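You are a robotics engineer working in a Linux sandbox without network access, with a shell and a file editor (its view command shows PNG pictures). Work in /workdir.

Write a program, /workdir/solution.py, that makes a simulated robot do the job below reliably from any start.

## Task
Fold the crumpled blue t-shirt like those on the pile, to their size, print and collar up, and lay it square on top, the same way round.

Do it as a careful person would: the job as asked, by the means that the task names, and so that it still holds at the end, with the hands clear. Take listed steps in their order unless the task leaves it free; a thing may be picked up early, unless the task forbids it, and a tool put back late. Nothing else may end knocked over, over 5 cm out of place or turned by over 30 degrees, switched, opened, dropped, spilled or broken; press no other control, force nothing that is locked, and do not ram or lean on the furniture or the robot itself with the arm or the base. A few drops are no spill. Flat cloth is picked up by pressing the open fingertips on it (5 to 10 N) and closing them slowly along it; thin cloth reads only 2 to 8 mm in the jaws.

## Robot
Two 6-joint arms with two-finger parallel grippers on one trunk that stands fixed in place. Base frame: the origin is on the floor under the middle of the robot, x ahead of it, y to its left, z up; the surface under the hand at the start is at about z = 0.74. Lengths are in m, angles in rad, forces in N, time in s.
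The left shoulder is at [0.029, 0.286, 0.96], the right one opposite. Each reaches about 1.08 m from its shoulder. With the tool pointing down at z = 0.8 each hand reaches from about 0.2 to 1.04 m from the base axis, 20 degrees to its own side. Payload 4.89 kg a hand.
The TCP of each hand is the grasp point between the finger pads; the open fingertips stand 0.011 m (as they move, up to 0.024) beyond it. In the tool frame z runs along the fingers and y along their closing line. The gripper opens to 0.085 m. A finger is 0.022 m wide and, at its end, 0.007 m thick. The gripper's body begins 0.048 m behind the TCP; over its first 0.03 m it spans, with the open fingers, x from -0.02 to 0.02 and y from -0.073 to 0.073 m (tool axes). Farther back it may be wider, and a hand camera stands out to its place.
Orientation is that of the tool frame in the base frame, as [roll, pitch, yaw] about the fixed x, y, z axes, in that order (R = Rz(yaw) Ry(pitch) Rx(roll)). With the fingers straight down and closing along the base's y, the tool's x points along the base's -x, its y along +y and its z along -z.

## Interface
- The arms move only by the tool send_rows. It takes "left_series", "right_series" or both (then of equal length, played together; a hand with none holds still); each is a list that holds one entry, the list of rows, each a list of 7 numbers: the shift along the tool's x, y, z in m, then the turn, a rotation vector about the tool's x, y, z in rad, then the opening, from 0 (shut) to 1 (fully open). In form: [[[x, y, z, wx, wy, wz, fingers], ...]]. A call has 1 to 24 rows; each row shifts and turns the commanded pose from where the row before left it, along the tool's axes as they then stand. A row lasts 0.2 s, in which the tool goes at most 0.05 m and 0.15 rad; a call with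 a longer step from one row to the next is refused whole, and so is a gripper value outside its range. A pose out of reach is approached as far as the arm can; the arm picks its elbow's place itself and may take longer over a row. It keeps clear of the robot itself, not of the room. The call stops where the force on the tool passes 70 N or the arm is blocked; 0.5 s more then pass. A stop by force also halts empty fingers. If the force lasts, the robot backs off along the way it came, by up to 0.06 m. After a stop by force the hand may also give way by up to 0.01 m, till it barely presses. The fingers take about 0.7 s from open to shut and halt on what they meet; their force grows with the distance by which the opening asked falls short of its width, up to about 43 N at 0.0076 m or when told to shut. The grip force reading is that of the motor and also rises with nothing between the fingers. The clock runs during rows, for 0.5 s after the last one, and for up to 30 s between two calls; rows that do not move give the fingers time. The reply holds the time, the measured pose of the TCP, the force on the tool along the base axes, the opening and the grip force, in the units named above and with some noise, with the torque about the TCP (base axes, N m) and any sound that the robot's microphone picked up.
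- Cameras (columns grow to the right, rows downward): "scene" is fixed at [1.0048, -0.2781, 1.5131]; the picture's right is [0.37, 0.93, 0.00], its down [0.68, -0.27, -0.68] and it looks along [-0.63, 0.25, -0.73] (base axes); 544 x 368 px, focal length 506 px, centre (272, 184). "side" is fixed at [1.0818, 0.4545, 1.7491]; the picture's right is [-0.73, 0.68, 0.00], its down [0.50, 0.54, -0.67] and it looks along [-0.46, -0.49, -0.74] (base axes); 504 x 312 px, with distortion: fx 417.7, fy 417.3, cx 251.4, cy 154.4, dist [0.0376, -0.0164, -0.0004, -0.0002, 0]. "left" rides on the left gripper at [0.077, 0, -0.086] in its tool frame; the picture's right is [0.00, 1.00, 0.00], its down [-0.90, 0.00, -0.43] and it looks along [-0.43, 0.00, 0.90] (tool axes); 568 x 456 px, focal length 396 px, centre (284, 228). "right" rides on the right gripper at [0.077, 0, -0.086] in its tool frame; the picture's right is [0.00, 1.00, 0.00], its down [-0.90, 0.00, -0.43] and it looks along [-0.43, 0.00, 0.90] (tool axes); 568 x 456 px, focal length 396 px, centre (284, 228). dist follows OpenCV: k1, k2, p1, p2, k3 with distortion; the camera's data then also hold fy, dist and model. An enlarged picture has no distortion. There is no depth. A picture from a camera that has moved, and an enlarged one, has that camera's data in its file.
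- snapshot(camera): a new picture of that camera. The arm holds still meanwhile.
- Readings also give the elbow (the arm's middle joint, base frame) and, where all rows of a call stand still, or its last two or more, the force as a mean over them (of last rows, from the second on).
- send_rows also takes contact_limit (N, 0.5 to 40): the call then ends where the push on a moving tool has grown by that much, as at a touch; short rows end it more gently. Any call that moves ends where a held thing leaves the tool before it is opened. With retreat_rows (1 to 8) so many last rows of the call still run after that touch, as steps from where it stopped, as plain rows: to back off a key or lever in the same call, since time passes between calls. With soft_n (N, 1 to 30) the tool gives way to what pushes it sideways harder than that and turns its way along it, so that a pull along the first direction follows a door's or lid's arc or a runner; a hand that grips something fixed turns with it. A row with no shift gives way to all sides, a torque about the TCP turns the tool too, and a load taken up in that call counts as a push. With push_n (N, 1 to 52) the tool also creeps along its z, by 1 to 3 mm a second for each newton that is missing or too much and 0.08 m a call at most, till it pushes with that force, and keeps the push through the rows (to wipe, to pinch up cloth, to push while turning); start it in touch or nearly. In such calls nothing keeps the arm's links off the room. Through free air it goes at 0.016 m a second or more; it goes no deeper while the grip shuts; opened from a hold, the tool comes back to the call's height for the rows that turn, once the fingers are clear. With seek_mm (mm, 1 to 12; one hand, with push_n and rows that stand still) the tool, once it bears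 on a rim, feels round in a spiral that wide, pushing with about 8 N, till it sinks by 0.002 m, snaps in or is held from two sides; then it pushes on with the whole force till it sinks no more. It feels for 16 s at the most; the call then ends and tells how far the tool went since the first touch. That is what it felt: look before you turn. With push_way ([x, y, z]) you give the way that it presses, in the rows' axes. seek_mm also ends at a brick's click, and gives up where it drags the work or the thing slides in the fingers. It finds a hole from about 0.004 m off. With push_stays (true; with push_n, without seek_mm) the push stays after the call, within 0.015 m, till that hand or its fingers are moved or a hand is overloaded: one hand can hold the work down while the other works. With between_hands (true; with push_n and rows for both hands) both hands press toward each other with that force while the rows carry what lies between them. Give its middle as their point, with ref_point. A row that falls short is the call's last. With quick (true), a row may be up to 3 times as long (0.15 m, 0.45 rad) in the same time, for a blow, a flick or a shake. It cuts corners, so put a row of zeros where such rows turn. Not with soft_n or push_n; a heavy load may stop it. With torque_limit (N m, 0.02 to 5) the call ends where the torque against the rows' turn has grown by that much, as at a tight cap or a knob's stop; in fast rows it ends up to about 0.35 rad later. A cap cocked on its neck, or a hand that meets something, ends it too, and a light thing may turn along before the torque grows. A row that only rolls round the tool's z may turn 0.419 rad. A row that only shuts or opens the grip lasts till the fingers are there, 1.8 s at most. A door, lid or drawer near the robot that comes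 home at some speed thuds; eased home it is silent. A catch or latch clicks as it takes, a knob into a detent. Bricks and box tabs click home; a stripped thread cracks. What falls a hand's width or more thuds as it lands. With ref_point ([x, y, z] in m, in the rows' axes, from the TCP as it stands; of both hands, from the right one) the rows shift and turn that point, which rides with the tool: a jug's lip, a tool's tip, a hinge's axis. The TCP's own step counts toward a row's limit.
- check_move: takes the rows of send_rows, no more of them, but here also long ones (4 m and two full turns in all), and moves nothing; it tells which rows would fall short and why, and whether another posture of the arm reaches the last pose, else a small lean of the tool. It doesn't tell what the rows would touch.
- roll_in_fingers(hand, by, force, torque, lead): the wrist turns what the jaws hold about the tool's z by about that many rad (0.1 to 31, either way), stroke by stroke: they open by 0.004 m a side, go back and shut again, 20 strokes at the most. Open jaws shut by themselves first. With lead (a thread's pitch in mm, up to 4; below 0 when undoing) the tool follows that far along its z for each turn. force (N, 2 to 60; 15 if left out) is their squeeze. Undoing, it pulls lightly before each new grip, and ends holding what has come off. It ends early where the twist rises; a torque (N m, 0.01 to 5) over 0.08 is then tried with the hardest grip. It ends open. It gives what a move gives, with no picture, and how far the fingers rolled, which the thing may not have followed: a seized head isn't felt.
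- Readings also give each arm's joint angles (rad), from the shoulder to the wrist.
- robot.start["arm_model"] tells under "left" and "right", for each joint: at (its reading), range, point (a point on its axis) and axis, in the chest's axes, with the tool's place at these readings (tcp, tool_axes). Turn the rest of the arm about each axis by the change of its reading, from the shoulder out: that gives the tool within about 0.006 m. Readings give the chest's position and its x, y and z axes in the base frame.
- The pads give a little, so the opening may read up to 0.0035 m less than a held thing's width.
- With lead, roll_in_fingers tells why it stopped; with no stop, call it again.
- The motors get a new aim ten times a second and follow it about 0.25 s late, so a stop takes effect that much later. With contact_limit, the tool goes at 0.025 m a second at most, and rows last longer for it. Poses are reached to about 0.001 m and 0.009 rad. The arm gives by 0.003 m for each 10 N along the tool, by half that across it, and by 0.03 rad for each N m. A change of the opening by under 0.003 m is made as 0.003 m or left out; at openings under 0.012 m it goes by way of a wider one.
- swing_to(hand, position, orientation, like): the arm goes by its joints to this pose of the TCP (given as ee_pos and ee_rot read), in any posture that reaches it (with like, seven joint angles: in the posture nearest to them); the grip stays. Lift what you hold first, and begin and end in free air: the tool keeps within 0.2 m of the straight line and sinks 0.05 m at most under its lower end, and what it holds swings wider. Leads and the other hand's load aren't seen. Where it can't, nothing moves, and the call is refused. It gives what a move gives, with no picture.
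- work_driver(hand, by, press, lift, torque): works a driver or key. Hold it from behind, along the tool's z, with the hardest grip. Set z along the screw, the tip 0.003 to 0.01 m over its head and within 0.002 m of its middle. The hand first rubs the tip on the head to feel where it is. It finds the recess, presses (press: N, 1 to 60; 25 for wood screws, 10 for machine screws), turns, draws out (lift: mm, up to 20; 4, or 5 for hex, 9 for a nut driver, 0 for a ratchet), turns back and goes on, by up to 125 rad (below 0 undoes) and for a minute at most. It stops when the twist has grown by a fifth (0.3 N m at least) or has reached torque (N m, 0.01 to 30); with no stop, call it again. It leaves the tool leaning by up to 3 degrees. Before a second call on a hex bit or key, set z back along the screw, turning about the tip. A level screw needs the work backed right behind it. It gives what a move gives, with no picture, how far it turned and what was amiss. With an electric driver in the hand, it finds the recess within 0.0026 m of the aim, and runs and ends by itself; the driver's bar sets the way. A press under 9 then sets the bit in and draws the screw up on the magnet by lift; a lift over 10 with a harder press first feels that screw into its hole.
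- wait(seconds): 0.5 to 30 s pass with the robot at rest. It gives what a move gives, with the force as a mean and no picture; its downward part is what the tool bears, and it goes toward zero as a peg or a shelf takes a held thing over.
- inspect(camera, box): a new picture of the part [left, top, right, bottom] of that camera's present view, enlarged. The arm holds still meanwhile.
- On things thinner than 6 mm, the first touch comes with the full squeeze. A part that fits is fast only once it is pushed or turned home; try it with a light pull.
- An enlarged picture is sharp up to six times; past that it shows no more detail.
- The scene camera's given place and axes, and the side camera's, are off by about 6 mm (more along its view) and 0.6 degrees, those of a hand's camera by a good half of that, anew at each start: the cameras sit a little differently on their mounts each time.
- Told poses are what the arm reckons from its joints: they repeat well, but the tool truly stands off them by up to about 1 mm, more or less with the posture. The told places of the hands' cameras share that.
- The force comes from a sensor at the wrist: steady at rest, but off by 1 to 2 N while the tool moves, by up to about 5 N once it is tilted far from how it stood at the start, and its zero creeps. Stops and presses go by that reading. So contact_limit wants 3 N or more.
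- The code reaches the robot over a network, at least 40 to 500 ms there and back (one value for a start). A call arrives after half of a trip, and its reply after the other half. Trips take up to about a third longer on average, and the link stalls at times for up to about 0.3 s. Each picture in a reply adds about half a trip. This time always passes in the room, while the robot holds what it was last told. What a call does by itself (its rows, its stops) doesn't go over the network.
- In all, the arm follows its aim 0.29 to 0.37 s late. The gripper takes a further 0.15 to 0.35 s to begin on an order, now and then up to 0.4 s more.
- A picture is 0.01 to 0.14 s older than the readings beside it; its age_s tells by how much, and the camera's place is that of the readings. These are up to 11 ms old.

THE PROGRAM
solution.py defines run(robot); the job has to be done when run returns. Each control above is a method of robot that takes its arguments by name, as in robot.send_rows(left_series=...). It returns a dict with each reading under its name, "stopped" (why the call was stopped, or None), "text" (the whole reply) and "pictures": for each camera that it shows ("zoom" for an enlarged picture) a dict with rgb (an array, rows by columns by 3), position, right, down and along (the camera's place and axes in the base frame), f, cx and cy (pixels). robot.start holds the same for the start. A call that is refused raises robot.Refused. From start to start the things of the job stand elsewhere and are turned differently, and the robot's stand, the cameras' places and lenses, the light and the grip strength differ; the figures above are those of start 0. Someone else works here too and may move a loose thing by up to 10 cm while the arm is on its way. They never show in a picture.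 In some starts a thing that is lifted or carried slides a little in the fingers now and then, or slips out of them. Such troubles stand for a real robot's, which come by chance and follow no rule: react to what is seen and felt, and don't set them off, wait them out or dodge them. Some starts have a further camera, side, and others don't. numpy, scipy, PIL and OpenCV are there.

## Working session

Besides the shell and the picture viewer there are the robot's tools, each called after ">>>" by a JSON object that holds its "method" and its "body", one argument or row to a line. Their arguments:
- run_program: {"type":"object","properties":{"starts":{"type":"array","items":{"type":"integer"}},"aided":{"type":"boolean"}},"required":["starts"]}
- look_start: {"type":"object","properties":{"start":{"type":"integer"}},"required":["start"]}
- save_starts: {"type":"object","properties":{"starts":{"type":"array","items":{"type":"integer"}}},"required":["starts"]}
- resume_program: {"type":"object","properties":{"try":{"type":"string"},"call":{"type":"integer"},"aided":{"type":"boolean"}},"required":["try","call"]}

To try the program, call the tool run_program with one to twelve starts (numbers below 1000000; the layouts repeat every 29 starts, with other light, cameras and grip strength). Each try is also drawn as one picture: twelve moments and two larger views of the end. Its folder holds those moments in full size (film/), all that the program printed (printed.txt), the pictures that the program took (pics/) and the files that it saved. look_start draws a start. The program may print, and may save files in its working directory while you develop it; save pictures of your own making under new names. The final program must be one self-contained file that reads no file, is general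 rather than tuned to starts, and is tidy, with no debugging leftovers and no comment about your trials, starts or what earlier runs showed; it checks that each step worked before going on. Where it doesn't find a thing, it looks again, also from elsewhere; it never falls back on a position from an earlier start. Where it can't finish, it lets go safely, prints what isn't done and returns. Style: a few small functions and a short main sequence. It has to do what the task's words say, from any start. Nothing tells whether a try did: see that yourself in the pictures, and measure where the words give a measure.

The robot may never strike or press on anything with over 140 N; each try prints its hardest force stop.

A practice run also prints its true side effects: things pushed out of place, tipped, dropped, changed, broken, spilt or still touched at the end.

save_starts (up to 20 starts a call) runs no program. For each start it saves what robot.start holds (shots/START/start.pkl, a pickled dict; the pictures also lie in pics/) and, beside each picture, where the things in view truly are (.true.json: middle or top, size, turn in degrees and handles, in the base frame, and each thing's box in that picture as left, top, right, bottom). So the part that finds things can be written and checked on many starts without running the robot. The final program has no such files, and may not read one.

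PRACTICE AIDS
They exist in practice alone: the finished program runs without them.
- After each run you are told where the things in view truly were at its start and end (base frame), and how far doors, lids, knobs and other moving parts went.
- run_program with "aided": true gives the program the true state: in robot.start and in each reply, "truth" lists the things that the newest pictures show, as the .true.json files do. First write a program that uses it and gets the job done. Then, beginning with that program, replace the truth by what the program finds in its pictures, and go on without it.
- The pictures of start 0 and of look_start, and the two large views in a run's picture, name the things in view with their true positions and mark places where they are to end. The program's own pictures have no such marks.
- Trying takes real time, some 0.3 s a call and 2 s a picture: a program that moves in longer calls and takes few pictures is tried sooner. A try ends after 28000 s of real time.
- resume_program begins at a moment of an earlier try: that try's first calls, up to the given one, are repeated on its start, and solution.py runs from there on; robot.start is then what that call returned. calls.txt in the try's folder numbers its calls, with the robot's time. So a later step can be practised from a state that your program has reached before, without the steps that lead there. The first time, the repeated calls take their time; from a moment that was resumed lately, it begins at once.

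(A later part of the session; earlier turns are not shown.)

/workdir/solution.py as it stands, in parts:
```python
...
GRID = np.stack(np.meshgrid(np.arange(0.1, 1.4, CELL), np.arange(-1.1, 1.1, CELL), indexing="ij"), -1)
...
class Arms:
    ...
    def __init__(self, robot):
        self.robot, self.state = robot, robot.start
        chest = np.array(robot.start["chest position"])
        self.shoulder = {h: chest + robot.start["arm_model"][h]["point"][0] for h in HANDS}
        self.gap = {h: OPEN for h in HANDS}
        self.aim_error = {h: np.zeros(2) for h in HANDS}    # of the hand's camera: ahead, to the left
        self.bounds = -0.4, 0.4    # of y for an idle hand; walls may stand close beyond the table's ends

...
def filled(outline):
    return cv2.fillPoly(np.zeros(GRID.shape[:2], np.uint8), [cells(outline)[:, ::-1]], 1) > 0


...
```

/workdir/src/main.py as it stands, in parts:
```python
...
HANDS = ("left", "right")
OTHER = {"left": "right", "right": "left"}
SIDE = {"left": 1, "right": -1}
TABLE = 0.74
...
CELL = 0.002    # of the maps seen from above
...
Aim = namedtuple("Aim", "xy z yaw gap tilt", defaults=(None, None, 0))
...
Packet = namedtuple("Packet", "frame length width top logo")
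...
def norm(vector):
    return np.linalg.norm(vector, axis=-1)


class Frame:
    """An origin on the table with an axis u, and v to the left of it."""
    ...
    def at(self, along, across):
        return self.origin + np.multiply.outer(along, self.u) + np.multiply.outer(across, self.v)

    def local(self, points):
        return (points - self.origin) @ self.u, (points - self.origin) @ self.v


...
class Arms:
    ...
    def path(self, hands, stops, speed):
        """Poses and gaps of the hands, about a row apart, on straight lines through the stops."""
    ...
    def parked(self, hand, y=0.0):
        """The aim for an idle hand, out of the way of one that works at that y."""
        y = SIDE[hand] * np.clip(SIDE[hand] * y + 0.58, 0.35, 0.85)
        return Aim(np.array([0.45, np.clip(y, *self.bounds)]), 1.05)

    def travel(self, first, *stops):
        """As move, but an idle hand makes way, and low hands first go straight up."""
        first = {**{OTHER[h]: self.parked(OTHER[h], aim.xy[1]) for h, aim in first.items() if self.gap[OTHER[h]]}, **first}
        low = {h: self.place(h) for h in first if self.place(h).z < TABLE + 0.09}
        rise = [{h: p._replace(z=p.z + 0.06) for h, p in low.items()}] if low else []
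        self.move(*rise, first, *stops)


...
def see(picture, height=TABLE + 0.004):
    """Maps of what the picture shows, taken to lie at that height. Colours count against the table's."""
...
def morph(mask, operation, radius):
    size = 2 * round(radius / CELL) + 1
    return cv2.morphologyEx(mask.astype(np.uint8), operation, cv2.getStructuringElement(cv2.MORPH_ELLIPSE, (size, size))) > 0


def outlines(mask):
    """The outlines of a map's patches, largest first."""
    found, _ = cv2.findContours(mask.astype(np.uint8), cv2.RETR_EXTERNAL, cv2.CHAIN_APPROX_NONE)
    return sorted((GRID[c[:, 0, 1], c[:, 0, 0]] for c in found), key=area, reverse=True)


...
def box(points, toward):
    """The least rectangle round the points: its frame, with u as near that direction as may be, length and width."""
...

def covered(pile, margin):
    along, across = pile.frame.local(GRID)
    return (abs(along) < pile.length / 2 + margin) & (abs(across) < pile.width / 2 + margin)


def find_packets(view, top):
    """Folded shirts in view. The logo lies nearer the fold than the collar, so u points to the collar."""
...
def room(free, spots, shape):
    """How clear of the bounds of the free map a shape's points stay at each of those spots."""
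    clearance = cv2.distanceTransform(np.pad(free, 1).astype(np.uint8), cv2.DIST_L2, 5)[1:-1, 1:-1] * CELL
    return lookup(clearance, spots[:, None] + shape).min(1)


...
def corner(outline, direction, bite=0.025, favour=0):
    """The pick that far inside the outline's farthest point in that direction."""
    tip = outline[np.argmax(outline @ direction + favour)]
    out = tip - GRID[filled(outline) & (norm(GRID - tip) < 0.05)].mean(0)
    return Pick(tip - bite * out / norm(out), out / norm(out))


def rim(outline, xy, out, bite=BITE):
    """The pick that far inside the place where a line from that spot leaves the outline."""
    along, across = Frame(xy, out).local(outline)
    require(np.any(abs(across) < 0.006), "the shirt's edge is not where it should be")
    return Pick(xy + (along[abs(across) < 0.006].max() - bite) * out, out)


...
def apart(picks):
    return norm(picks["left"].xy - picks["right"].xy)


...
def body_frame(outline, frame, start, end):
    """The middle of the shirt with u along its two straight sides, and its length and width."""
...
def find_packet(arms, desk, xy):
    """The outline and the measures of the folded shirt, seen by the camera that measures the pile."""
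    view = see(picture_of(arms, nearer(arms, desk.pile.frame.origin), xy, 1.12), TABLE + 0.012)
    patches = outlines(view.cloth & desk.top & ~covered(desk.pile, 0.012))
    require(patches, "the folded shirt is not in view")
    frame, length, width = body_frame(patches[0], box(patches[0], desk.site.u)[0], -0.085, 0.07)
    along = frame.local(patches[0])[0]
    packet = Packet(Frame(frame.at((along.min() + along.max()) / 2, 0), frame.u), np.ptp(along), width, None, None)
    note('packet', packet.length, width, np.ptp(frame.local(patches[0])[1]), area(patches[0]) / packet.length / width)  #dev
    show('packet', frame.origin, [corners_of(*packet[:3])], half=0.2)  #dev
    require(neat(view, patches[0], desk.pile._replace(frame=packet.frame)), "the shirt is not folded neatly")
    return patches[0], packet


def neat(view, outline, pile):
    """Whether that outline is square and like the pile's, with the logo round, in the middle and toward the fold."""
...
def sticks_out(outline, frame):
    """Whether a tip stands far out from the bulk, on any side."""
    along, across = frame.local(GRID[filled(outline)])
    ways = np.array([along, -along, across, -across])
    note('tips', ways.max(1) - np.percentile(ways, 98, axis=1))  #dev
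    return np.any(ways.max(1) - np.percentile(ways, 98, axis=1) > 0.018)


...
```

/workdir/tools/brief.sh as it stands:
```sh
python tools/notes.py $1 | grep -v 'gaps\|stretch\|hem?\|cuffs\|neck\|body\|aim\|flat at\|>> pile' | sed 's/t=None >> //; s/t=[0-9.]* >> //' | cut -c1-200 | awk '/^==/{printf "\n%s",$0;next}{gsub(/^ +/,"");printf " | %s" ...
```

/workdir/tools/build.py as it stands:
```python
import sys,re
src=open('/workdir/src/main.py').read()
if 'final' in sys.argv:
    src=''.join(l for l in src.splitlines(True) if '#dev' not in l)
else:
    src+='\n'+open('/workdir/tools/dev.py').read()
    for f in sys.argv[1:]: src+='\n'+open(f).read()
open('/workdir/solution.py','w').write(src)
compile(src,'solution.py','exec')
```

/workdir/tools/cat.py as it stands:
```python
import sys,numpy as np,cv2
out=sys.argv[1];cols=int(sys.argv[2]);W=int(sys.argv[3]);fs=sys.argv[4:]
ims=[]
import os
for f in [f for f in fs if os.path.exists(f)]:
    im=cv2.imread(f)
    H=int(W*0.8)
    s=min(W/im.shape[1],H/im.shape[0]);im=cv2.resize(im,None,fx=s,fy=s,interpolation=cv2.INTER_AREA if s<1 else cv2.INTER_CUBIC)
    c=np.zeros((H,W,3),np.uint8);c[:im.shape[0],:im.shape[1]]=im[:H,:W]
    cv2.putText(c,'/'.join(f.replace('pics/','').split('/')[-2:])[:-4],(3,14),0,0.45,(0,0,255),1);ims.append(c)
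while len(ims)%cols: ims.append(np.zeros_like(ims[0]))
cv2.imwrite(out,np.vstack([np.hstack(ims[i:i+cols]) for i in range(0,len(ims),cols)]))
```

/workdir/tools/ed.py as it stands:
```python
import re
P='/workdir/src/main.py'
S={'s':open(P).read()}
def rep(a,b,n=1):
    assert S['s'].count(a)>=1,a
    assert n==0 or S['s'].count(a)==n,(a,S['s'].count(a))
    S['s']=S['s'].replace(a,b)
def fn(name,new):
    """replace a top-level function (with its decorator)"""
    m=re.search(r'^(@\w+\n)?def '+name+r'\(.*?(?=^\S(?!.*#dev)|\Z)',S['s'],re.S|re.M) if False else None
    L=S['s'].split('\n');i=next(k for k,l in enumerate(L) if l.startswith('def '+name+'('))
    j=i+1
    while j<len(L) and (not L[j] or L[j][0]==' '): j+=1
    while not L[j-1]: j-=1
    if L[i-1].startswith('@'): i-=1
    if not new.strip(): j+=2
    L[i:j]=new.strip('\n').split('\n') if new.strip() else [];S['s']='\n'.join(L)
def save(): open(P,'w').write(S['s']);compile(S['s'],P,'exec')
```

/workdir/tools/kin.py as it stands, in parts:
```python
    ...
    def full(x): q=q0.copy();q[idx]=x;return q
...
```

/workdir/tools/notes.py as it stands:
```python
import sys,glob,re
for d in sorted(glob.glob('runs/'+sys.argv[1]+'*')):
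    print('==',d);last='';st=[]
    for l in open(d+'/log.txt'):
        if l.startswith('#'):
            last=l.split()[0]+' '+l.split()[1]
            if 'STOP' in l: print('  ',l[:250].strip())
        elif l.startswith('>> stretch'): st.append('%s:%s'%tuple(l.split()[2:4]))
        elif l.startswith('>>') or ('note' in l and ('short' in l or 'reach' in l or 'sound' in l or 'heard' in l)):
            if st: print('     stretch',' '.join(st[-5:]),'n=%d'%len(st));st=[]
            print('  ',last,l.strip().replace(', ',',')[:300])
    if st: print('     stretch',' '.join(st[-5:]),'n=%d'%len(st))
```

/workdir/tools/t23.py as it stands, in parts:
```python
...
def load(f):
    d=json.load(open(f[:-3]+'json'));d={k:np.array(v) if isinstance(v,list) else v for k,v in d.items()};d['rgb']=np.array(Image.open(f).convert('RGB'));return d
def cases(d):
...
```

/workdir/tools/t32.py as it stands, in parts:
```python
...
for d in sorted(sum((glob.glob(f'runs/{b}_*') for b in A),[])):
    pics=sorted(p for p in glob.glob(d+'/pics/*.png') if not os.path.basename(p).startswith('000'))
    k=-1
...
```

```bash
cd /workdir; sh tools/brief.sh 055; python tools/t23.py 055 | cut -c1-160; python tools/cat.py view/b.png 6 315 runs/055_*/d*packet.png
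```

```text
== runs/055_start367 | >> layout 26231 {'snap': 0} | #7 site [0.62,0.0] 0.859 berth [0.0,0.0] [0.581,-0.629] | #11 aside [0.0,0.0] 0.0 | #43 misfit 0.0 0.0 | #58 hem out 0.063 | #72 hem out 0.07 | #79 strip 0.485 0.209 0.213 0.197 -1.648 | #79 sides [0.087,-0.087] 0.049 | #90 packet 0.242 0.206 0.215 0.925 | #90 neat [0.002,0.002,0.005,0.001] 0.902 0.866 56.82 [-0.034,-0.0] | #90 stand [-0.07,0.17] | #98 slid [0.019,-0.011] | #100 packet 0.24 0.206 0.215 0.93 | #100 neat [0.003,0.003,0.004,0.001] 0.907 0.865 56.78 [-0.033,-0.0] | #108 neat [0.005,0.003,0.02,-0.001] 0.871 0.901 57.02 [-0.033,-0.004] | #108 tips [0.013,0.011,0.006,0.014] | #114 back [0.007,0.015] -13.069
== runs/055_start373 | >> layout 31229 {'snap': 0} | #7 site [0.6,0.06] 0.868 berth [0.0,0.0] [0.427,-0.388] | #11 aside [0.0,0.01] 0.0 | #42 misfit 0.0 0.0 | #57 hem out 0.023 | #59 catch 4.0 | #71 hem out 0.06 | #78 strip 0.486 0.207 0.224 0.2 -4.584 | #78 sides [0.078,-0.092] 0.054 | #89 packet 0.246 0.219 0.222 0.936 | #89 neat [0.004,0.004,0.007,0.008] 0.923 0.884 52.6 [-0.038,0.004] | #89 stand [0.0,0.0] | #91 packet 0.248 0.218 0.222 0.93 | #91 neat [0.005,0.005,0.008,0.007] 0.914 0.882 52.44 [-0.039,0.004] | #99 neat [-0.001,0.005,0.013,0.015] 0.875 0.878 52.86 [-0.036,0.002] | #99 tips [0.016,0.009,0.013,0.01]
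== runs/055_start378 | >> layout 36211 {'snap': 0} | #7 site [0.78,0.0] 1.007 berth [0.0,-0.2] [0.748,-0.436] | #15 aside [0.0,0.05] 0.0 | #34 slant 0.302 -0.059 0.022 | #62 misfit 0.0 0.0 | #77 hem out 0.068 | #91 hem out 0.065 | #98 strip 0.487 0.206 0.22 0.194 -4.562 | #98 sides [0.095,-0.083] 0.055 | #109 packet 0.233 0.201 0.21 0.954 | #109 neat [-0.001,-0.001,0.002,0.002] 0.913 0.851 53.66 [-0.03,0.006] | #109 stand [-0.13,0.08] | #117 slid [0.019,-0.003] | #119 packet 0.234 0.201 0.21 0.95 | #119 neat [-0.002,-0.002,0.003,0.003] 0.914 0.845 53.84 [-0.031,0.006] | #127 neat [-0.0,0.004,0.008,0.015] 0.88 0.898 54.24 [-0.028,0.004] | #127 tips [0.012,0.01,0.014,0.009] | #133 back [0.002,-0.004] -14.421
== runs/055_start383 | >> layout 31847 {'snap': 0} | #7 site [0.78,0.0] 1.006 berth [0.0,0.0] [0.832,-0.383] | #11 aside [0.0,0.06] 0.0 | #30 slant 0.282 -0.064 0.021 | #57 misfit 0.0 0.0 | #72 hem out 0.057 | #86 hem out 0.056 | #93 strip 0.48 0.199 0.211 0.194 -6.026 | #93 sides [0.086,-0.079] 0.05 | #104 packet 0.234 0.205 0.212 0.946 | #104 neat [-0.002,-0.002,0.002,0.003] 0.92 0.835 55.62 [-0.033,0.009] | #104 stand [-0.19,0.01] | #112 slid [0.014,-0.009] | #114 packet 0.233 0.204 0.212 0.952 | #114 neat [0.001,0.001,-0.001,0.001] 0.921 0.836 55.62 [-0.032,0.009] | #122 neat [0.006,0.004,0.01,-0.001] 0.923 0.84 53.46 [-0.034,0.005] | #122 tips [0.011,0.009,0.008,0.008] | #128 back [-0.0,0.016] -31.504
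== runs/055_start393 | >> layout 32153 {'snap': 0} | #7 site [0.6,0.1] 0.888 berth [0.0,0.0] [0.527,-0.345] | #11 aside [0.0,0.01] 0.0 | #28 slant 0.276 0.005 0.072 | #55 misfit 0.0 0.0 | #70 hem out 0.069 | #84 hem out 0.063 | #91 strip 0.49 0.195 0.206 0.191 -0.221 | #91 sides [0.083,-0.077] 0.049 | #102 packet 0.238 0.2 0.209 0.939 | #102 neat [-0.001,-0.001,-0.001,0.003] 0.917 0.902 56.08 [-0.036,0.001] | #102 stand [0.0,0.0] | #104 packet 0.238 0.2 0.21 0.937 | #104 neat [-0.0,-0.0,0.0,0.003] 0.919 0.896 55.84 [-0.036,0.001] | #112 neat [0.005,0.001,-0.001,0.014] 0.886 0.918 55.08 [-0.042,0.002] | #112 tips [0.016,0.009,0.014,0.009]
== runs/055_start394 | >> layout 28989 {'snap': 0} | #7 site [0.61,0.0] 0.85 berth [0.0,0.0] [0.434,-0.488] | #11 aside [0.0,0.0] 0.0 | #42 misfit 0.0 0.0 | #57 hem out 0.067 | #71 hem out 0.062 | #78 strip 0.48 0.193 0.207 0.191 -1.185 | #78 sides [0.075,-0.081] 0.049 | #89 packet 0.232 0.202 0.208 0.965 | #89 neat [-0.003,-0.003,0.001,-0.001] 0.938 0.913 55.66 [-0.034,0.002] | #89 stand [0.13,-0.0] | #95 slid [-0.0,-0.007] | #97 packet 0.236 0.202 0.208 0.953 | #97 neat [-0.002,-0.002,-0.001,-0.002] 0.928 0.911 56.02 [-0.036,0.002] | #105 neat [0.004,0.003,0.005,0.008] 0.878 0.863 52.84 [-0.035,0.002] | #105 tips [0.012,0.011,0.011,0.009] | #109 back [0.013,-0.008] 24.193
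055_start367/137_right.png [11 12 14  6] [ 6  7 12  2] [4 3 4 1]  [0.005, 0.003, 0.02, -0.001] 0.871 0.901 57.02 [-0.033, -0.004]
055_start373/126_right.png [ 9 16 10 13] [ 4 12  6 12] [3 6 3 5]  [-0.001, 0.005, 0.013, 0.015] 0.875 0.878 52.86 [-0.036, 0.002]
055_start378/160_right.png [10 12  9 14] [ 5  8  5 12] [4 4 2 6]  [-0.0, 0.004, 0.008, 0.015] 0.88 0.898 54.24 [-0.028, 0.004]
055_start383/154_right.png [ 9 11  8  8] [5 7 3 4] [1 7 2 3]  [0.006, 0.004, 0.01, -0.001] 0.923 0.84 53.46 [-0.034, 0.005]
055_start393/142_right.png [ 9 17  9 14] [ 4 18  6 15] [3 5 5 6]  [0.005, 0.001, -0.001, 0.014] 0.886 0.918 55.08 [-0.042, 0.002]
055_start394/133_right.png [11 12  9 11] [6 7 5 8] [3 4 2 4]  [0.004, 0.003, 0.005, 0.008] 0.878 0.863 52.84 [-0.035, 0.002]
```

View /workdir/view/a.png

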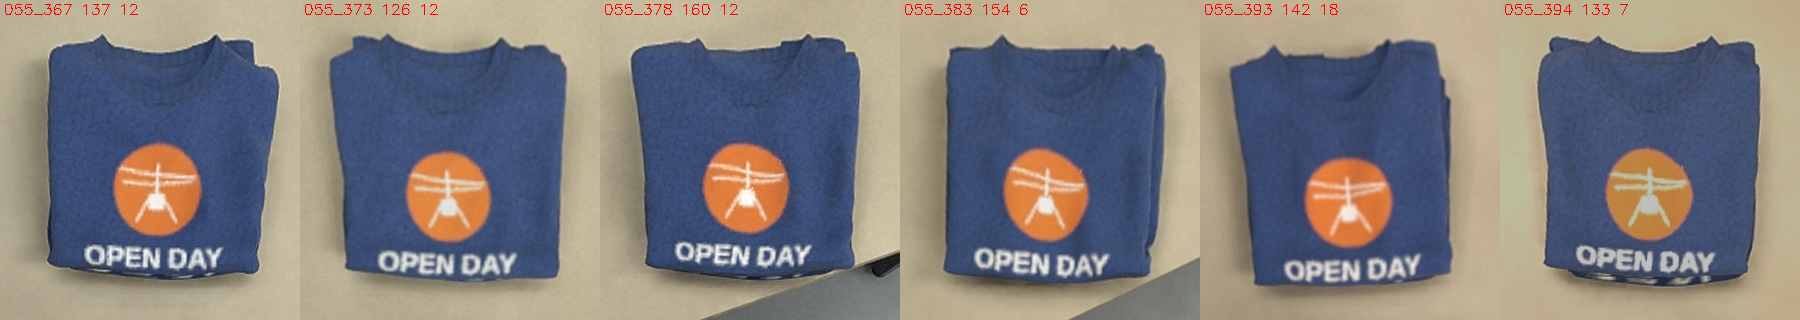

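View /workdir/runs/055_start367/film.png

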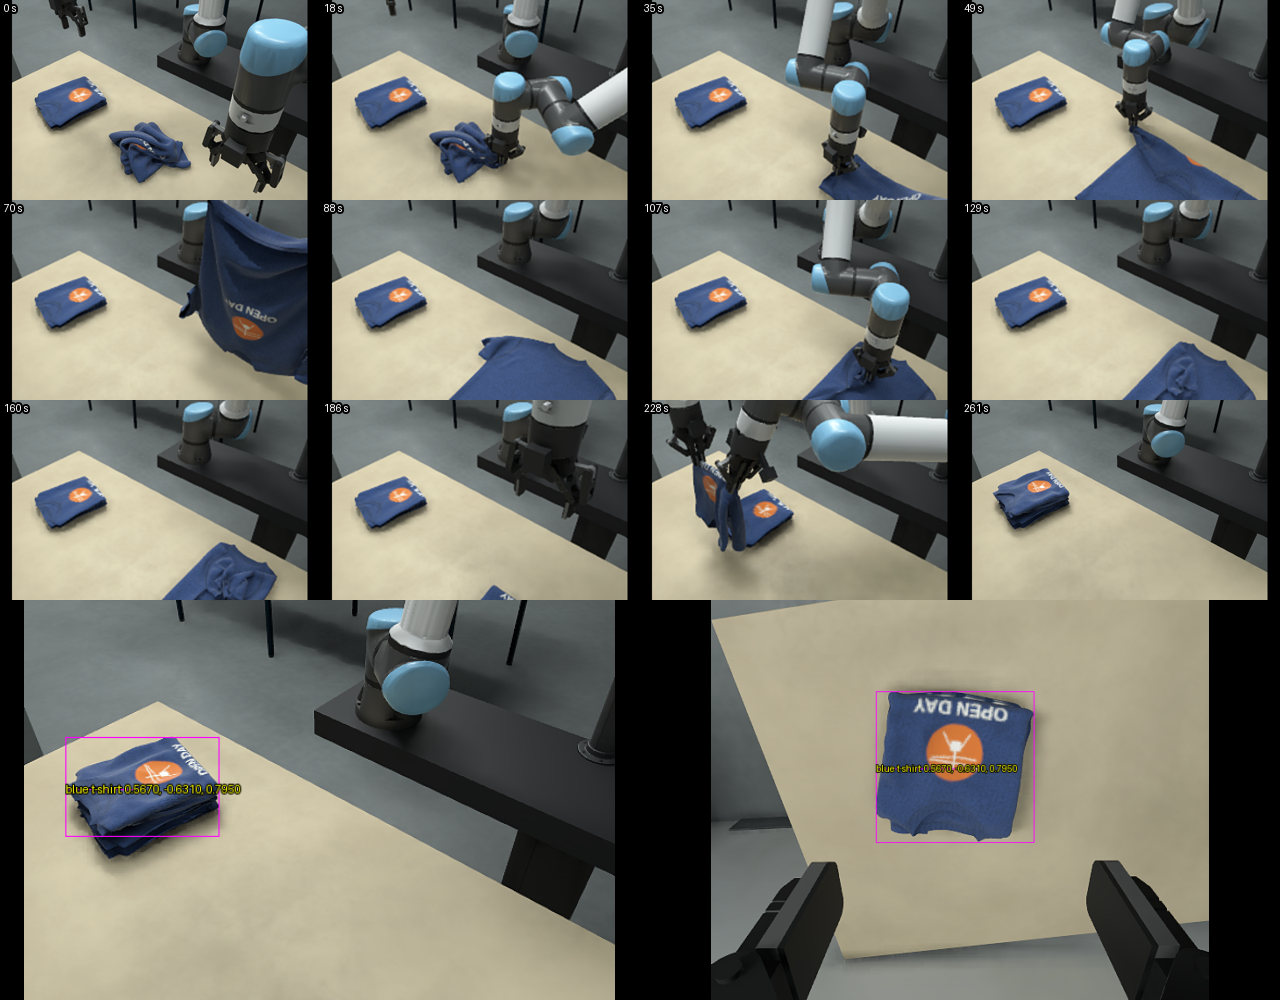

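```bash
cd /workdir; python tools/build.py final; wc -l solution.py; grep -n 'note(\|show(\|snap(\|cams(\|DEV\|Spy\|#dev\|open(\|pickle\|truth' solution.py; python -m pyflakes solution.py 2>&1 | head; python - <<'E'
import ast,re
s=open('/workdir/solution.py').read();t=ast.parse(s)
names=[n.name for n in ast.walk(t) if isinstance(n,(ast.FunctionDef,ast.ClassDef))]
print([n for n in names if len(re.findall(r'\b'+n+r'\b',s))<2])
print(max(len(l) for l in s.split('\n')), sum(len(l)>120 for l in s.split('\n')))
for f in ast.walk(t):
    if isinstance(f,ast.FunctionDef):
        st={n.id for n in ast.walk(f) if isinstance(n,ast.Name) and isinstance(n.ctx,ast.Store)}|{a.arg for a in f.args.args}
        ld={n.id for n in ast.walk(f) if isinstance(n,ast.Name) and isinstance(n.ctx,ast.Load)}
        if st-ld-{'_','self'}: print(f.name,st-ld)
E
grep -n '#' solution.py
```

```text
988 solution.py
python3.13: No module named pyflakes
['run']
125 10
find_packet {'length'}
14:OPEN = 0.085    # the fingers' widest gap
15:BITE = 0.028    # so much of a cloth's edge goes between the fingers
16:TIP = 0.024     # from the TCP to the shut fingertips
17:REACH = 1.04    # from a shoulder, for a hand that carries the folded shirt
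19:FOLDED_AREA, OPEN_AREA = 0.07, 0.125    # a folded shirt covers less, a spread one more
20:CELL = 0.002    # of the maps seen from above
23:# Half the outline of a flat t-shirt about its middle: toward the hem, toward the side.
27:# Points on the room that the shirt takes up while it is laid flat, and while it still lies doubled.
33:Pick = namedtuple("Pick", "xy out")    # a spot to pinch, and the way from it to the cloth's edge
80:    top: np.ndarray            # the map of the table
82:    site: Frame = None         # where the shirt is to lie flat
83:    berth: np.ndarray = None   # where the pile is to stand meanwhile
84:    home: np.ndarray = None    # where the pile was first slid from
87:# ---------------------------------------------------------------- moving
97:        self.aim_error = {h: np.zeros(2) for h in HANDS}    # of the hand's camera: ahead, to the left
98:        self.bounds = -0.4, 0.4    # of y for an idle hand; walls may stand close beyond the table's ends
197:# ---------------------------------------------------------------- seeing
447:# ---------------------------------------------------------------- handling cloth
583:# ---------------------------------------------------------------- spreading
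763:# ---------------------------------------------------------------- folding
820:# ---------------------------------------------------------------- stacking
981:        except (Setback, ValueError) as trouble:    # the latter: an outline too odd to be measured
```

```bash
cd /workdir; awk 'length>120 && !/#dev/ {print FILENAME": "FNR": "$0}' src/main.py
```

```text
src/main.py: 177:         first = {**{OTHER[h]: self.parked(OTHER[h], aim.xy[1]) for h, aim in first.items() if self.gap[OTHER[h]]}, **first}
src/main.py: 220:     return cv2.morphologyEx(mask.astype(np.uint8), operation, cv2.getStructuringElement(cv2.MORPH_ELLIPSE, (size, size))) > 0
src/main.py: 273:                 yield Packet(Frame(frame.at((along.min() + along.max()) / 2, 0), frame.u), np.ptp(along), width, top, middle)
src/main.py: 318:     found = [p for p in find_packets(see(picture, pile.top), pile.top) if norm(p.frame.origin - pile.frame.origin) < 0.16]
src/main.py: 359:     edge = pile.frame.at(*np.mgrid[-1:2, -1:2].reshape(2, -1) * [[pile.length / 2], [pile.width / 2]]) - pile.frame.origin
src/main.py: 689:     bulges = [(SIDE[hand] * across[abs(along - a) < 0.004]).max() for a in np.arange(0.06, norm(peak - end) - 0.02, 0.01)]
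src/main.py: 693:     return max(({h: corner(outline, outward[h]), OTHER[h]: corner(outline, site.u - 0.9 * SIDE[h] * site.v)} for h in HANDS),
src/main.py: 872:     edges = np.array([-along.min(), along.max(), -across.min(), across.max()]) - np.repeat([pile.length, pile.width], 2) / 2
src/main.py: 909:     fold = np.mean([packet.local(rim(outline, packet.at(0, side * span / 2), -packet.u, 0.032).xy)[0] for side in (1, -1)])
src/main.py: 996:             arms.travel({hand: Aim(site.at(-0.05, 0.1), TABLE + 0.55)}, {hand: Aim(site.at(-0.05, -0.15), TABLE + 0.06)})
```

```bash
cd /workdir; python - <<'E'
import sys;sys.path.insert(0,'tools')
from ed import *
rep('''        first = {**{OTHER[h]: self.parked(OTHER[h], aim.xy[1]) for h, aim in first.items() if self.gap[OTHER[h]]}, **first}
''','''        idle = {OTHER[h]: self.parked(OTHER[h], aim.xy[1]) for h, aim in first.items() if self.gap[OTHER[h]]}
        first = {**idle, **first}
''')
rep('''    size = 2 * round(radius / CELL) + 1
    return cv2.morphologyEx(mask.astype(np.uint8), operation, cv2.getStructuringElement(cv2.MORPH_ELLIPSE, (size, size))) > 0
''','''    disc = cv2.getStructuringElement(cv2.MORPH_ELLIPSE, (2 * round(radius / CELL) + 1,) * 2)
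    return cv2.morphologyEx(mask.astype(np.uint8), operation, disc) > 0
''')
rep('''                yield Packet(Frame(frame.at((along.min() + along.max()) / 2, 0), frame.u), np.ptp(along), width, top, middle)
''','''                yield Packet(centred(frame, along), np.ptp(along), width, top, middle)
''')
rep('''def covered(pile, margin):''','''def centred(frame, along):
    """The frame, shifted to the middle of that stretch along it."""
    return Frame(frame.at((along.min() + along.max()) / 2, 0), frame.u)


def covered(pile, margin):''')
rep('''    frame, length, width = body_frame(patches[0], box(patches[0], desk.site.u)[0], -0.085, 0.07)
''','''    frame, _, width = body_frame(patches[0], box(patches[0], desk.site.u)[0], -0.085, 0.07)
''')
rep('''Packet(Frame(frame.at((along.min() + along.max()) / 2, 0), frame.u), np.ptp(along), width, None, None)''','''Packet(centred(frame, along), np.ptp(along), width, None, None)''')
rep('''    found = [p for p in find_packets(see(picture, pile.top), pile.top) if norm(p.frame.origin - pile.frame.origin) < 0.16]
''','''    found = [packet for packet in find_packets(see(picture, pile.top), pile.top)
             if norm(packet.frame.origin - pile.frame.origin) < 0.16]
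''')
rep('''    edge = pile.frame.at(*np.mgrid[-1:2, -1:2].reshape(2, -1) * [[pile.length / 2], [pile.width / 2]]) - pile.frame.origin
    fits = (room(free, spots, edge) >= 0.005) | (ways == 0)
''','''    edge = pile.frame.at(*np.mgrid[-1:2, -1:2].reshape(2, -1) * [[pile.length / 2], [pile.width / 2]])
    fits = (room(free, spots, edge - pile.frame.origin) >= 0.005) | (ways == 0)
''')
rep('''    bulges = [(SIDE[hand] * across[abs(along - a) < 0.004]).max() for a in np.arange(0.06, norm(peak - end) - 0.02, 0.01)]
''','''    bulges = [(SIDE[hand] * across[abs(along - a) < 0.004]).max()
              for a in np.arange(0.06, norm(peak - end) - 0.02, 0.01)]
''')
rep('''    return max(({h: corner(outline, outward[h]), OTHER[h]: corner(outline, site.u - 0.9 * SIDE[h] * site.v)} for h in HANDS),
               key=lambda picks: apart(picks) + max(pick.xy @ site.u for pick in picks.values()))
''','''    pairs = [{h: corner(outline, outward[h]), OTHER[h]: corner(outline, site.u - 0.9 * SIDE[h] * site.v)}
             for h in HANDS]
    return max(pairs, key=lambda picks: apart(picks) + max(pick.xy @ site.u for pick in picks.values()))
''')
rep('''    edges = np.array([-along.min(), along.max(), -across.min(), across.max()]) - np.repeat([pile.length, pile.width], 2) / 2
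''','''    edges = np.max([-along, along, -across, across], 1) - np.repeat([pile.length, pile.width], 2) / 2
''')
rep('''    fold = np.mean([packet.local(rim(outline, packet.at(0, side * span / 2), -packet.u, 0.032).xy)[0] for side in (1, -1)])
''','''    ends = [rim(outline, packet.at(0, side * span / 2), -packet.u, 0.032).xy for side in (1, -1)]
    fold = packet.local(np.mean(ends, 0))[0]
''')
rep('''            arms.travel({hand: Aim(site.at(-0.05, 0.1), TABLE + 0.55)}, {hand: Aim(site.at(-0.05, -0.15), TABLE + 0.06)})
''','''            arms.travel({hand: Aim(site.at(-0.05, 0.1), TABLE + 0.55)},
                        {hand: Aim(site.at(-0.05, -0.15), TABLE + 0.06)})
''')
save()
E
cp src/main.py src/main_056.py; python tools/build.py final; awk 'length>120' solution.py; python tools/t23.py 055 | cut -c1-100; python - <<'E'
import sys,glob,os,re
sys.argv=['x']
exec(open('/workdir/tools/t23.py').read().split("if __name__")[0])
exec(open('/workdir/solution.py').read())
for d in sorted(glob.glob('runs/055_*')):
    for kind,f,pile,l in cases(d):
        if kind=='final':
            p=load(f);view=see(p,pile.top+0.02);o=outlines(view.cloth&covered(pile,0.2))[0]
            print(d,neat(view,o,pile),sticks_out(o,pile.frame),[(k.frame.origin.round(3),round(k.length,3)) for k in find_packets(view,0.8)])
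E
ls tools
```

```text
055_start367/137_right.png [11 12 14  6] [ 6  7 12  2] [4 3 4 1]  [0.005, 0.003, 0.02, -0.001] 0.871
055_start373/126_right.png [ 9 16 10 13] [ 4 12  6 12] [3 6 3 5]  [-0.001, 0.005, 0.013, 0.015] 0.87
055_start378/160_right.png [10 12  9 14] [ 5  8  5 12] [4 4 2 6]  [-0.0, 0.004, 0.008, 0.015] 0.88 0
055_start383/154_right.png [ 9 11  8  8] [5 7 3 4] [1 7 2 3]  [0.006, 0.004, 0.01, -0.001] 0.923 0.8
055_start393/142_right.png [ 9 17  9 14] [ 4 18  6 15] [3 5 5 6]  [0.005, 0.001, -0.001, 0.014] 0.88
055_start394/133_right.png [11 12  9 11] [6 7 5 8] [3 4 2 4]  [0.004, 0.003, 0.005, 0.008] 0.878 0.8
runs/055_start367 False False [(array([ 0.532, -0.442]), np.float64(0.24))]
runs/055_start373 True False [(array([ 0.428, -0.384]), np.float64(0.24))]
runs/055_start378 True False [(array([ 0.64 , -0.305]), np.float64(0.24))]
runs/055_start383 True False [(array([ 0.655, -0.28 ]), np.float64(0.24))]
runs/055_start393 True False [(array([ 0.523, -0.343]), np.float64(0.243))]
runs/055_start394 True False [(array([ 0.547, -0.424]), np.float64(0.246))]
brief.sh
build.py
cat.py
crop.py
dev.py
ed.py
grid.py
kin.py
lg.py
lib0.py
lib1.py
mont.py
notes.py
ortho.py
plan.py
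reach.py
res.py
seq.sh
t1.py
t10.py
t11.py
t12.py
t13.py
t14.py
t15.py
t16.py
t17.py
t18.py
t19.py
t2.py
t20.py
t21.py
t22.py
t23.py
t24.py
t25.py
t26.py
t27.py
t28.py
t29.py
t3.py
t30.py
t31.py
t32.py
t4.py
t5.py
t6.py
t7.py
t8.py
t9.py
tables.pkl
tables.py
top22.npy
```

>>> {"method": "run_program", "body": {
  "starts": [399,400,401,402,403,404,405,406,407,408,409,410]
}}

```text
start 399: the program ran to its end; ended at 2052 s after 835 calls; force stops 0; side effects: none; picture: runs/056_start399/film.png
truly, at the start (base frame, m): blue t-shirt middle [0.843, 0.167, 0.766], its own corners (two of the hem, then the upper outer ends) [[0.787, 0.187, 0.746], [0.838, 0.204, 0.742], [0.828, 0.136, 0.741], [0.94, 0.276, 0.747]], the middle of its top edge [0.899, 0.169, 0.742], 20% lying open; folded blue t-shirt middle [0.616, -0.104, 0.771], turned -123.0 degrees; folded blue t-shirt middle [0.617, -0.107, 0.75], turned -125.0 degrees
truly, at the end (base frame, m): blue t-shirt middle [0.602, -0.092, 0.795], its own corners (two of the hem, then the upper outer ends) [[0.717, -0.13, 0.803], [0.662, -0.203, 0.798], [0.556, -0.103, 0.786], [0.675, -0.031, 0.79]], the middle of its top edge [0.672, -0.18, 0.8], 27% lying open
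the shirt does not lie flat
stopped in row 14 (left hand): the arm was blocked (arm near the other arm); the commanded pose is now the measured one
the left hand fell short
the left hand fell short
the shirt does not lie flat
the shirt does not lie flat
the shirt does not lie flat
the sides are not folded straight
the left hand fell short

start 400: the program ran to its end; ended at 244 s after 110 calls; force stops 0; side effects: none; picture: runs/056_start400/film.png
truly, at the start (base frame, m): blue t-shirt middle [0.631, -0.016, 0.766], its own corners (two of the hem, then the upper outer ends) [[0.571, -0.018, 0.746], [0.612, 0.016, 0.742], [0.628, -0.051, 0.741], [0.681, 0.121, 0.747]], the middle of its top edge [0.682, 0.006, 0.742], 20% lying open; folded blue t-shirt middle [0.739, -0.418, 0.771], turned -79.0 degrees; folded blue t-shirt middle [0.741, -0.42, 0.75], turned -81.0 degrees
truly, at the end (base frame, m): blue t-shirt middle [0.718, -0.429, 0.794], its own corners (two of the hem, then the upper outer ends) [[0.824, -0.392, 0.795], [0.834, -0.474, 0.804], [0.76, -0.402, 0.798], [0.716, -0.345, 0.793]], the middle of its top edge [0.833, -0.408, 0.795], 28% lying open

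start 401: the program ran to its end; ended at 249 s after 113 calls; force stops 0; side effects: none; picture: runs/056_start401/film.png
truly, at the start (base frame, m): blue t-shirt middle [0.534, -0.08, 0.766], its own corners (two of the hem, then the upper outer ends) [[0.483, -0.111, 0.746], [0.502, -0.061, 0.742], [0.548, -0.112, 0.741], [0.511, 0.064, 0.747]], the middle of its top edge [0.568, -0.036, 0.742], 20% lying open; folded blue t-shirt middle [0.6, -0.321, 0.771], turned -92.0 degrees; folded blue t-shirt middle [0.598, -0.331, 0.75], turned -94.0 degrees
truly, at the end (base frame, m): blue t-shirt middle [0.585, -0.319, 0.794], its own corners (two of the hem, then the upper outer ends) [[0.709, -0.304, 0.796], [0.71, -0.398, 0.789], [0.592, -0.352, 0.786], [0.571, -0.231, 0.794]], the middle of its top edge [0.701, -0.325, 0.799], 28% lying open

start 402: the program ran to its end; ended at 274 s after 111 calls; force stops 0; side effects: none; picture: runs/056_start402/film.png
truly, at the start (base frame, m): blue t-shirt middle [0.381, -0.059, 0.766], its own corners (two of the hem, then the upper outer ends) [[0.323, -0.075, 0.746], [0.355, -0.032, 0.742], [0.387, -0.093, 0.741], [0.396, 0.087, 0.747]], the middle of its top edge [0.425, -0.025, 0.742], 20% lying open; folded blue t-shirt middle [0.43, -0.389, 0.771], turned -80.0 degrees; folded blue t-shirt middle [0.433, -0.39, 0.75], turned -83.0 degrees
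truly, at the end (base frame, m): blue t-shirt middle [0.421, -0.386, 0.795], its own corners (two of the hem, then the upper outer ends) [[0.536, -0.33, 0.795], [0.554, -0.41, 0.79], [0.401, -0.468, 0.791], [0.406, -0.313, 0.791]], the middle of its top edge [0.535, -0.365, 0.789], 28% lying open

start 403: the program ran to its end; ended at 274 s after 116 calls; force stops 0; side effects: none; picture: runs/056_start403/film.png
truly, at the start (base frame, m): blue t-shirt middle [0.778, -0.068, 0.766], its own corners (two of the hem, then the upper outer ends) [[0.719, -0.074, 0.746], [0.758, -0.037, 0.742], [0.777, -0.103, 0.741], [0.82, 0.072, 0.747]], the middle of its top edge [0.828, -0.043, 0.742], 20% lying open; folded blue t-shirt middle [0.728, -0.422, 0.771], turned -107.0 degrees; folded blue t-shirt middle [0.724, -0.43, 0.75], turned -110.0 degrees
truly, at the end (base frame, m): blue t-shirt middle [0.705, -0.417, 0.794], its own corners (two of the hem, then the upper outer ends) [[0.812, -0.421, 0.792], [0.778, -0.508, 0.791], [0.736, -0.405, 0.798], [0.769, -0.37, 0.796]], the middle of its top edge [0.816, -0.476, 0.783], 29% lying open

start 404: the program ran to its end; ended at 324 s after 122 calls; force stops 0; side effects: none; picture: runs/056_start404/film.png
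truly, at the start (base frame, m): blue t-shirt middle [0.561, -0.326, 0.766], its own corners (two of the hem, then the upper outer ends) [[0.502, -0.331, 0.746], [0.541, -0.295, 0.742], [0.56, -0.361, 0.741], [0.604, -0.186, 0.747]], the middle of its top edge [0.611, -0.302, 0.742], 20% lying open; folded blue t-shirt middle [0.685, -0.603, 0.771], turned -70.0 degrees; folded blue t-shirt middle [0.688, -0.606, 0.75], turned -73.0 degrees
truly, at the end (base frame, m): blue t-shirt middle [0.664, -0.612, 0.794], its own corners (two of the hem, then the upper outer ends) [[0.774, -0.572, 0.796], [0.809, -0.651, 0.796], [0.664, -0.661, 0.795], [0.602, -0.544, 0.794]], the middle of its top edge [0.776, -0.58, 0.797], 27% lying open

start 405: the program ran to its end; ended at 245 s after 113 calls; force stops 0; side effects: none; picture: runs/056_start405/film.png
truly, at the start (base frame, m): blue t-shirt middle [0.52, 0.145, 0.766], its own corners (two of the hem, then the upper outer ends) [[0.461, 0.14, 0.746], [0.5, 0.176, 0.742], [0.519, 0.11, 0.741], [0.563, 0.284, 0.747]], the middle of its top edge [0.57, 0.169, 0.742], 20% lying open; folded blue t-shirt middle [0.617, -0.209, 0.771], turned -79.0 degrees; folded blue t-shirt middle [0.619, -0.211, 0.75], turned -82.0 degrees
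truly, at the end (base frame, m): blue t-shirt middle [0.603, -0.212, 0.795], its own corners (two of the hem, then the upper outer ends) [[0.723, -0.138, 0.788], [0.736, -0.239, 0.793], [0.578, -0.287, 0.79], [0.564, -0.16, 0.79]], the middle of its top edge [0.717, -0.195, 0.79], 28% lying open

start 406: the program ran to its end; ended at 757 s after 311 calls; force stops 0; side effects: none; picture: runs/056_start406/film.png
truly, at the start (base frame, m): blue t-shirt middle [0.599, -0.056, 0.766], its own corners (two of the hem, then the upper outer ends) [[0.547, -0.086, 0.746], [0.567, -0.036, 0.742], [0.613, -0.088, 0.741], [0.579, 0.088, 0.747]], the middle of its top edge [0.634, -0.013, 0.742], 20% lying open; folded blue t-shirt middle [0.606, -0.32, 0.771], turned -93.0 degrees; folded blue t-shirt middle [0.603, -0.331, 0.75], turned -96.0 degrees
truly, at the end (base frame, m): blue t-shirt middle [0.593, -0.322, 0.794], its own corners (two of the hem, then the upper outer ends) [[0.717, -0.304, 0.786], [0.7, -0.401, 0.791], [0.575, -0.404, 0.793], [0.591, -0.247, 0.79]], the middle of its top edge [0.709, -0.336, 0.798], 27% lying open
the shirt is not folded neatly
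the shirt does not hang loose
the shirt lies face up

start 407: the program ran to its end; ended at 601 s after 256 calls; force stops 0; side effects: none; picture: runs/056_start407/film.png
truly, at the start (base frame, m): blue t-shirt middle [0.74, 0.055, 0.766], its own corners (two of the hem, then the upper outer ends) [[0.683, 0.041, 0.746], [0.716, 0.083, 0.742], [0.745, 0.021, 0.741], [0.76, 0.2, 0.747]], the middle of its top edge [0.786, 0.088, 0.742], 21% lying open; folded blue t-shirt middle [0.811, -0.243, 0.771], turned -104.0 degrees; folded blue t-shirt middle [0.807, -0.254, 0.75], turned -106.0 degrees
truly, at the end (base frame, m): blue t-shirt middle [0.793, -0.234, 0.794], its own corners (two of the hem, then the upper outer ends) [[0.901, -0.235, 0.796], [0.889, -0.328, 0.788], [0.801, -0.258, 0.786], [0.799, -0.142, 0.796]], the middle of its top edge [0.909, -0.261, 0.785], 28% lying open
the shirt is not folded neatly

start 408: the program ran to its end; ended at 248 s after 113 calls; force stops 0; side effects: none; picture: runs/056_start408/film.png
truly, at the start (base frame, m): blue t-shirt middle [0.439, 0.058, 0.766], its own corners (two of the hem, then the upper outer ends) [[0.38, 0.057, 0.746], [0.422, 0.091, 0.742], [0.436, 0.023, 0.741], [0.492, 0.194, 0.747]], the middle of its top edge [0.491, 0.079, 0.742], 20% lying open; folded blue t-shirt middle [0.537, -0.309, 0.771], turned -87.0 degrees; folded blue t-shirt middle [0.536, -0.315, 0.75], turned -90.0 degrees
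truly, at the end (base frame, m): blue t-shirt middle [0.522, -0.309, 0.794], its own corners (two of the hem, then the upper outer ends) [[0.645, -0.269, 0.795], [0.647, -0.374, 0.81], [0.491, -0.378, 0.791], [0.54, -0.231, 0.79]], the middle of its top edge [0.632, -0.313, 0.795], 28% lying open

start 409: the program ran to its end; ended at 241 s after 113 calls; force stops 0; side effects: none; picture: runs/056_start409/film.png
truly, at the start (base frame, m): blue t-shirt middle [0.562, 0.18, 0.766], its own corners (two of the hem, then the upper outer ends) [[0.504, 0.168, 0.746], [0.538, 0.209, 0.742], [0.566, 0.146, 0.741], [0.588, 0.324, 0.747]], the middle of its top edge [0.609, 0.211, 0.742], 20% lying open; folded blue t-shirt middle [0.678, -0.175, 0.771], turned -64.0 degrees; folded blue t-shirt middle [0.68, -0.183, 0.75], turned -67.0 degrees
truly, at the end (base frame, m): blue t-shirt middle [0.657, -0.181, 0.793], its own corners (two of the hem, then the upper outer ends) [[0.73, -0.101, 0.799], [0.766, -0.169, 0.792], [0.67, -0.145, 0.799], [0.601, -0.095, 0.797]], the middle of its top edge [0.772, -0.134, 0.783], 29% lying open

start 410: the program ran to its end; ended at 263 s after 122 calls; force stops 0; side effects: none; picture: runs/056_start410/film.png
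truly, at the start (base frame, m): blue t-shirt middle [0.645, -0.037, 0.766], its own corners (two of the hem, then the upper outer ends) [[0.585, -0.035, 0.746], [0.629, -0.004, 0.742], [0.64, -0.072, 0.741], [0.704, 0.096, 0.747]], the middle of its top edge [0.697, -0.019, 0.742], 20% lying open; folded blue t-shirt middle [0.675, -0.423, 0.771], turned -106.0 degrees; folded blue t-shirt middle [0.671, -0.432, 0.75], turned -109.0 degrees
truly, at the end (base frame, m): blue t-shirt middle [0.671, -0.41, 0.794], its own corners (two of the hem, then the upper outer ends) [[0.783, -0.411, 0.792], [0.777, -0.506, 0.79], [0.714, -0.362, 0.802], [0.686, -0.334, 0.794]], the middle of its top edge [0.781, -0.443, 0.79], 27% lying open
```

```bash
cd /workdir; cp solution.py src/final_056.py; for d in runs/056_*; do echo "== $d"; cat $d/printed.txt; done; ls runs/056_start400 runs/056_start400/film; tail -5 runs/056_start400/calls.txt
```

```text
== runs/056_start399
the shirt does not lie flat
stopped in row 14 (left hand): the arm was blocked (arm near the other arm); the commanded pose is now the measured one
the left hand fell short
the left hand fell short
the shirt does not lie flat
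the shirt does not lie flat
the shirt does not lie flat
the sides are not folded straight
the left hand fell short
== runs/056_start400
== runs/056_start401
== runs/056_start402
== runs/056_start403
== runs/056_start404
== runs/056_start405
== runs/056_start406
the shirt is not folded neatly
the shirt does not hang loose
the shirt lies face up
== runs/056_start407
the shirt is not folded neatly
== runs/056_start408
== runs/056_start409
== runs/056_start410
runs/056_start400:
calls.txt
film
film.png
pics
printed.txt
solution.py

runs/056_start400/film:
00_0s.png
01_20s.png
02_33s.png
03_52s.png
04_72s.png
05_89s.png
06_107s.png
07_118s.png
08_147s.png
09_183s.png
10_206s.png
11_244s.png
106 231.0 s snapshot
107 236.2 s send_rows
108 240.2 s send_rows
109 243.5 s send_rows
110 243.5 s snapshot
```

```bash
cd /workdir; cat > tools/t33.py <<'E'
import sys,glob,json,os,cv2,numpy as np
from PIL import Image
exec(open('solution.py').read())
def load(f):
    d=json.load(open(f[:-3]+'json'));d={k:np.array(v) if isinstance(v,list) else v for k,v in d.items()};d['rgb']=np.array(Image.open(f).convert('RGB'));return d
def aligned(p,frame,z):
    a,c=np.mgrid[0.16:-0.16:-0.001,0.155:-0.155:-0.001];pts=frame.at(a,c)
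    ray=np.dstack([pts,np.full(a.shape,z)])-p['position'];dep=ray@p['along']
    im=cv2.remap(p['rgb'],(p['cx']+p['f']*(ray@p['right'])/dep).astype(np.float32),(p['cy']+p['f']*(ray@p['down'])/dep).astype(np.float32),cv2.INTER_CUBIC)
    return np.clip(im[...,::-1]*(190/np.percentile(im,90)),0,255).astype(np.uint8).copy()
ims=[]
for d in sorted(glob.glob('runs/%s_*'%sys.argv[1])):
    fs=sorted(glob.glob(d+'/pics/*.png'),key=lambda f:int(os.path.basename(f).split('_')[0]))[-10:]
    P=[load(f) for f in fs];z=[p['position'][2] for p in P]
    k=max(i for i in range(len(P)) if z[i]<1.27)+1
    piles=[max(find_packets(see(P[i],0.779),0.779),key=lambda q:-norm(q.frame.origin-P[k]['position'][:2]),default=None) for i in range(k-4,k)]
    good=[q for q in piles[:-1] if q is not None]
    ref=min(good[-2:],key=lambda q:norm(q.frame.origin-P[k]['position'][:2]))
    # the pile's two pictures are the pair that agree
    pairs=[(a,b) for a,b in zip(piles,piles[1:]) if a is not None and b is not None and norm(a.frame.origin-b.frame.origin)<0.01 and norm(a.frame.origin-P[k]['position'][:2])<0.25]
    a,b=pairs[-1] if len(pairs)==1 else pairs[-1]
    pile=Packet(Frame((a.frame.origin+b.frame.origin)/2,a.frame.u+b.frame.u),(a.length+b.length)/2,(a.width+b.width)/2,0.779,None)
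    view=see(P[k],0.799);o=outlines(view.cloth&covered(pile,0.2))[0]
    al,ac=pile.frame.local(o);edges=np.max([-al,al,-ac,ac],1)-np.repeat([pile.length,pile.width],2)/2
    out=[]
    for v,w in ((-al,ac),(al,ac),(-ac,al),(ac,al)):
        e=np.array([v[abs(w-t)<0.002].max() for t in np.arange(w.min()+0.015,w.max()-0.015,0.002)]);out.append(v.max()-np.median(e))
    logo=outlines(view.logo&filled(o))[0]
    print(d[9:],'pile %.0fx%.0f'%(pile.length*1e3,pile.width*1e3),'stack %.0fx%.0f'%(np.ptp(al)*1e3,np.ptp(ac)*1e3),'edges',(edges*1e3).round().astype(int),'out',(np.array(out)*1e3).round().astype(int),'neck off %.0f'%(1e3*pile.frame.local(GRID[filled(logo)].mean(0))[1]),'turn %.1f'%np.degrees(box(o,pile.frame.u)[0].yaw-pile.frame.yaw))
    im=aligned(P[k],pile.frame,0.799)
    cv2.rectangle(im,(int(155-pile.width*500),int(160-pile.length*500)),(int(155+pile.width*500),int(160+pile.length*500)),(0,255,0),1)
    cv2.putText(im,d[9:],(3,14),0,0.5,(0,0,255),1);ims.append(im)
while len(ims)%6: ims.append(ims[0]*0)
cv2.imwrite('view/a.png',np.vstack([np.hstack(ims[i:i+6]) for i in range(0,len(ims),6)]))
crops=[]
for d in sorted(glob.glob('runs/%s_*'%sys.argv[1])):
    im=cv2.imread(d+'/film.png')[600:1000,24:616].copy();cv2.putText(im,d[9:],(3,16),0,0.6,(0,0,255),2);crops.append(cv2.resize(im,(474,320),interpolation=cv2.INTER_AREA))
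while len(crops)%4: crops.append(crops[0]*0)
cv2.imwrite('view/b.png',np.vstack([np.hstack(crops[i:i+4]) for i in range(0,len(crops),4)]))
E
python tools/t33.py 056
```

```text
start399 pile 238x218 stack 244x217 edges [ 7 -1 -3  2] out [ 3 10  4  3] neck off -7 turn 0.7
start400 pile 241x208 stack 244x230 edges [ 2  1 13  9] out [ 3 13  7  9] neck off 1 turn 2.7
start401 pile 238x203 stack 242x222 edges [ 4  0 12  7] out [4 8 8 6] neck off 5 turn -3.5
start402 pile 235x205 stack 244x215 edges [ 1  9 -3 13] out [ 4 10  2 12] neck off 4 turn 3.3
start403 pile 231x208 stack 243x220 edges [9 2 8 4] out [2 9 6 4] neck off -0 turn -1.7
start404 pile 237x207 stack 242x213 edges [4 1 6 0] out [ 5 14  7  7] neck off -0 turn 3.3
start405 pile 235x204 stack 242x209 edges [4 3 4 1] out [5 6 4 3] neck off -2 turn 0.0
start406 pile 233x201 stack 245x216 edges [ 3  9 11  5] out [ 5 15  6  9] neck off 9 turn -3.8
start407 pile 232x206 stack 240x220 edges [8 0 8 6] out [ 4 12  5  3] neck off 4 turn 1.4
start408 pile 236x206 stack 248x213 edges [4 8 3 4] out [ 6 14  5  4] neck off -3 turn -0.6
start409 pile 237x207 stack 239x220 edges [ 7 -5  5  8] out [3 9 5 7] neck off -2 turn -1.1
start410 pile 230x208 stack 239x211 edges [5 5 0 3] out [ 1 10  4  6] neck off -5 turn 1.6
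```

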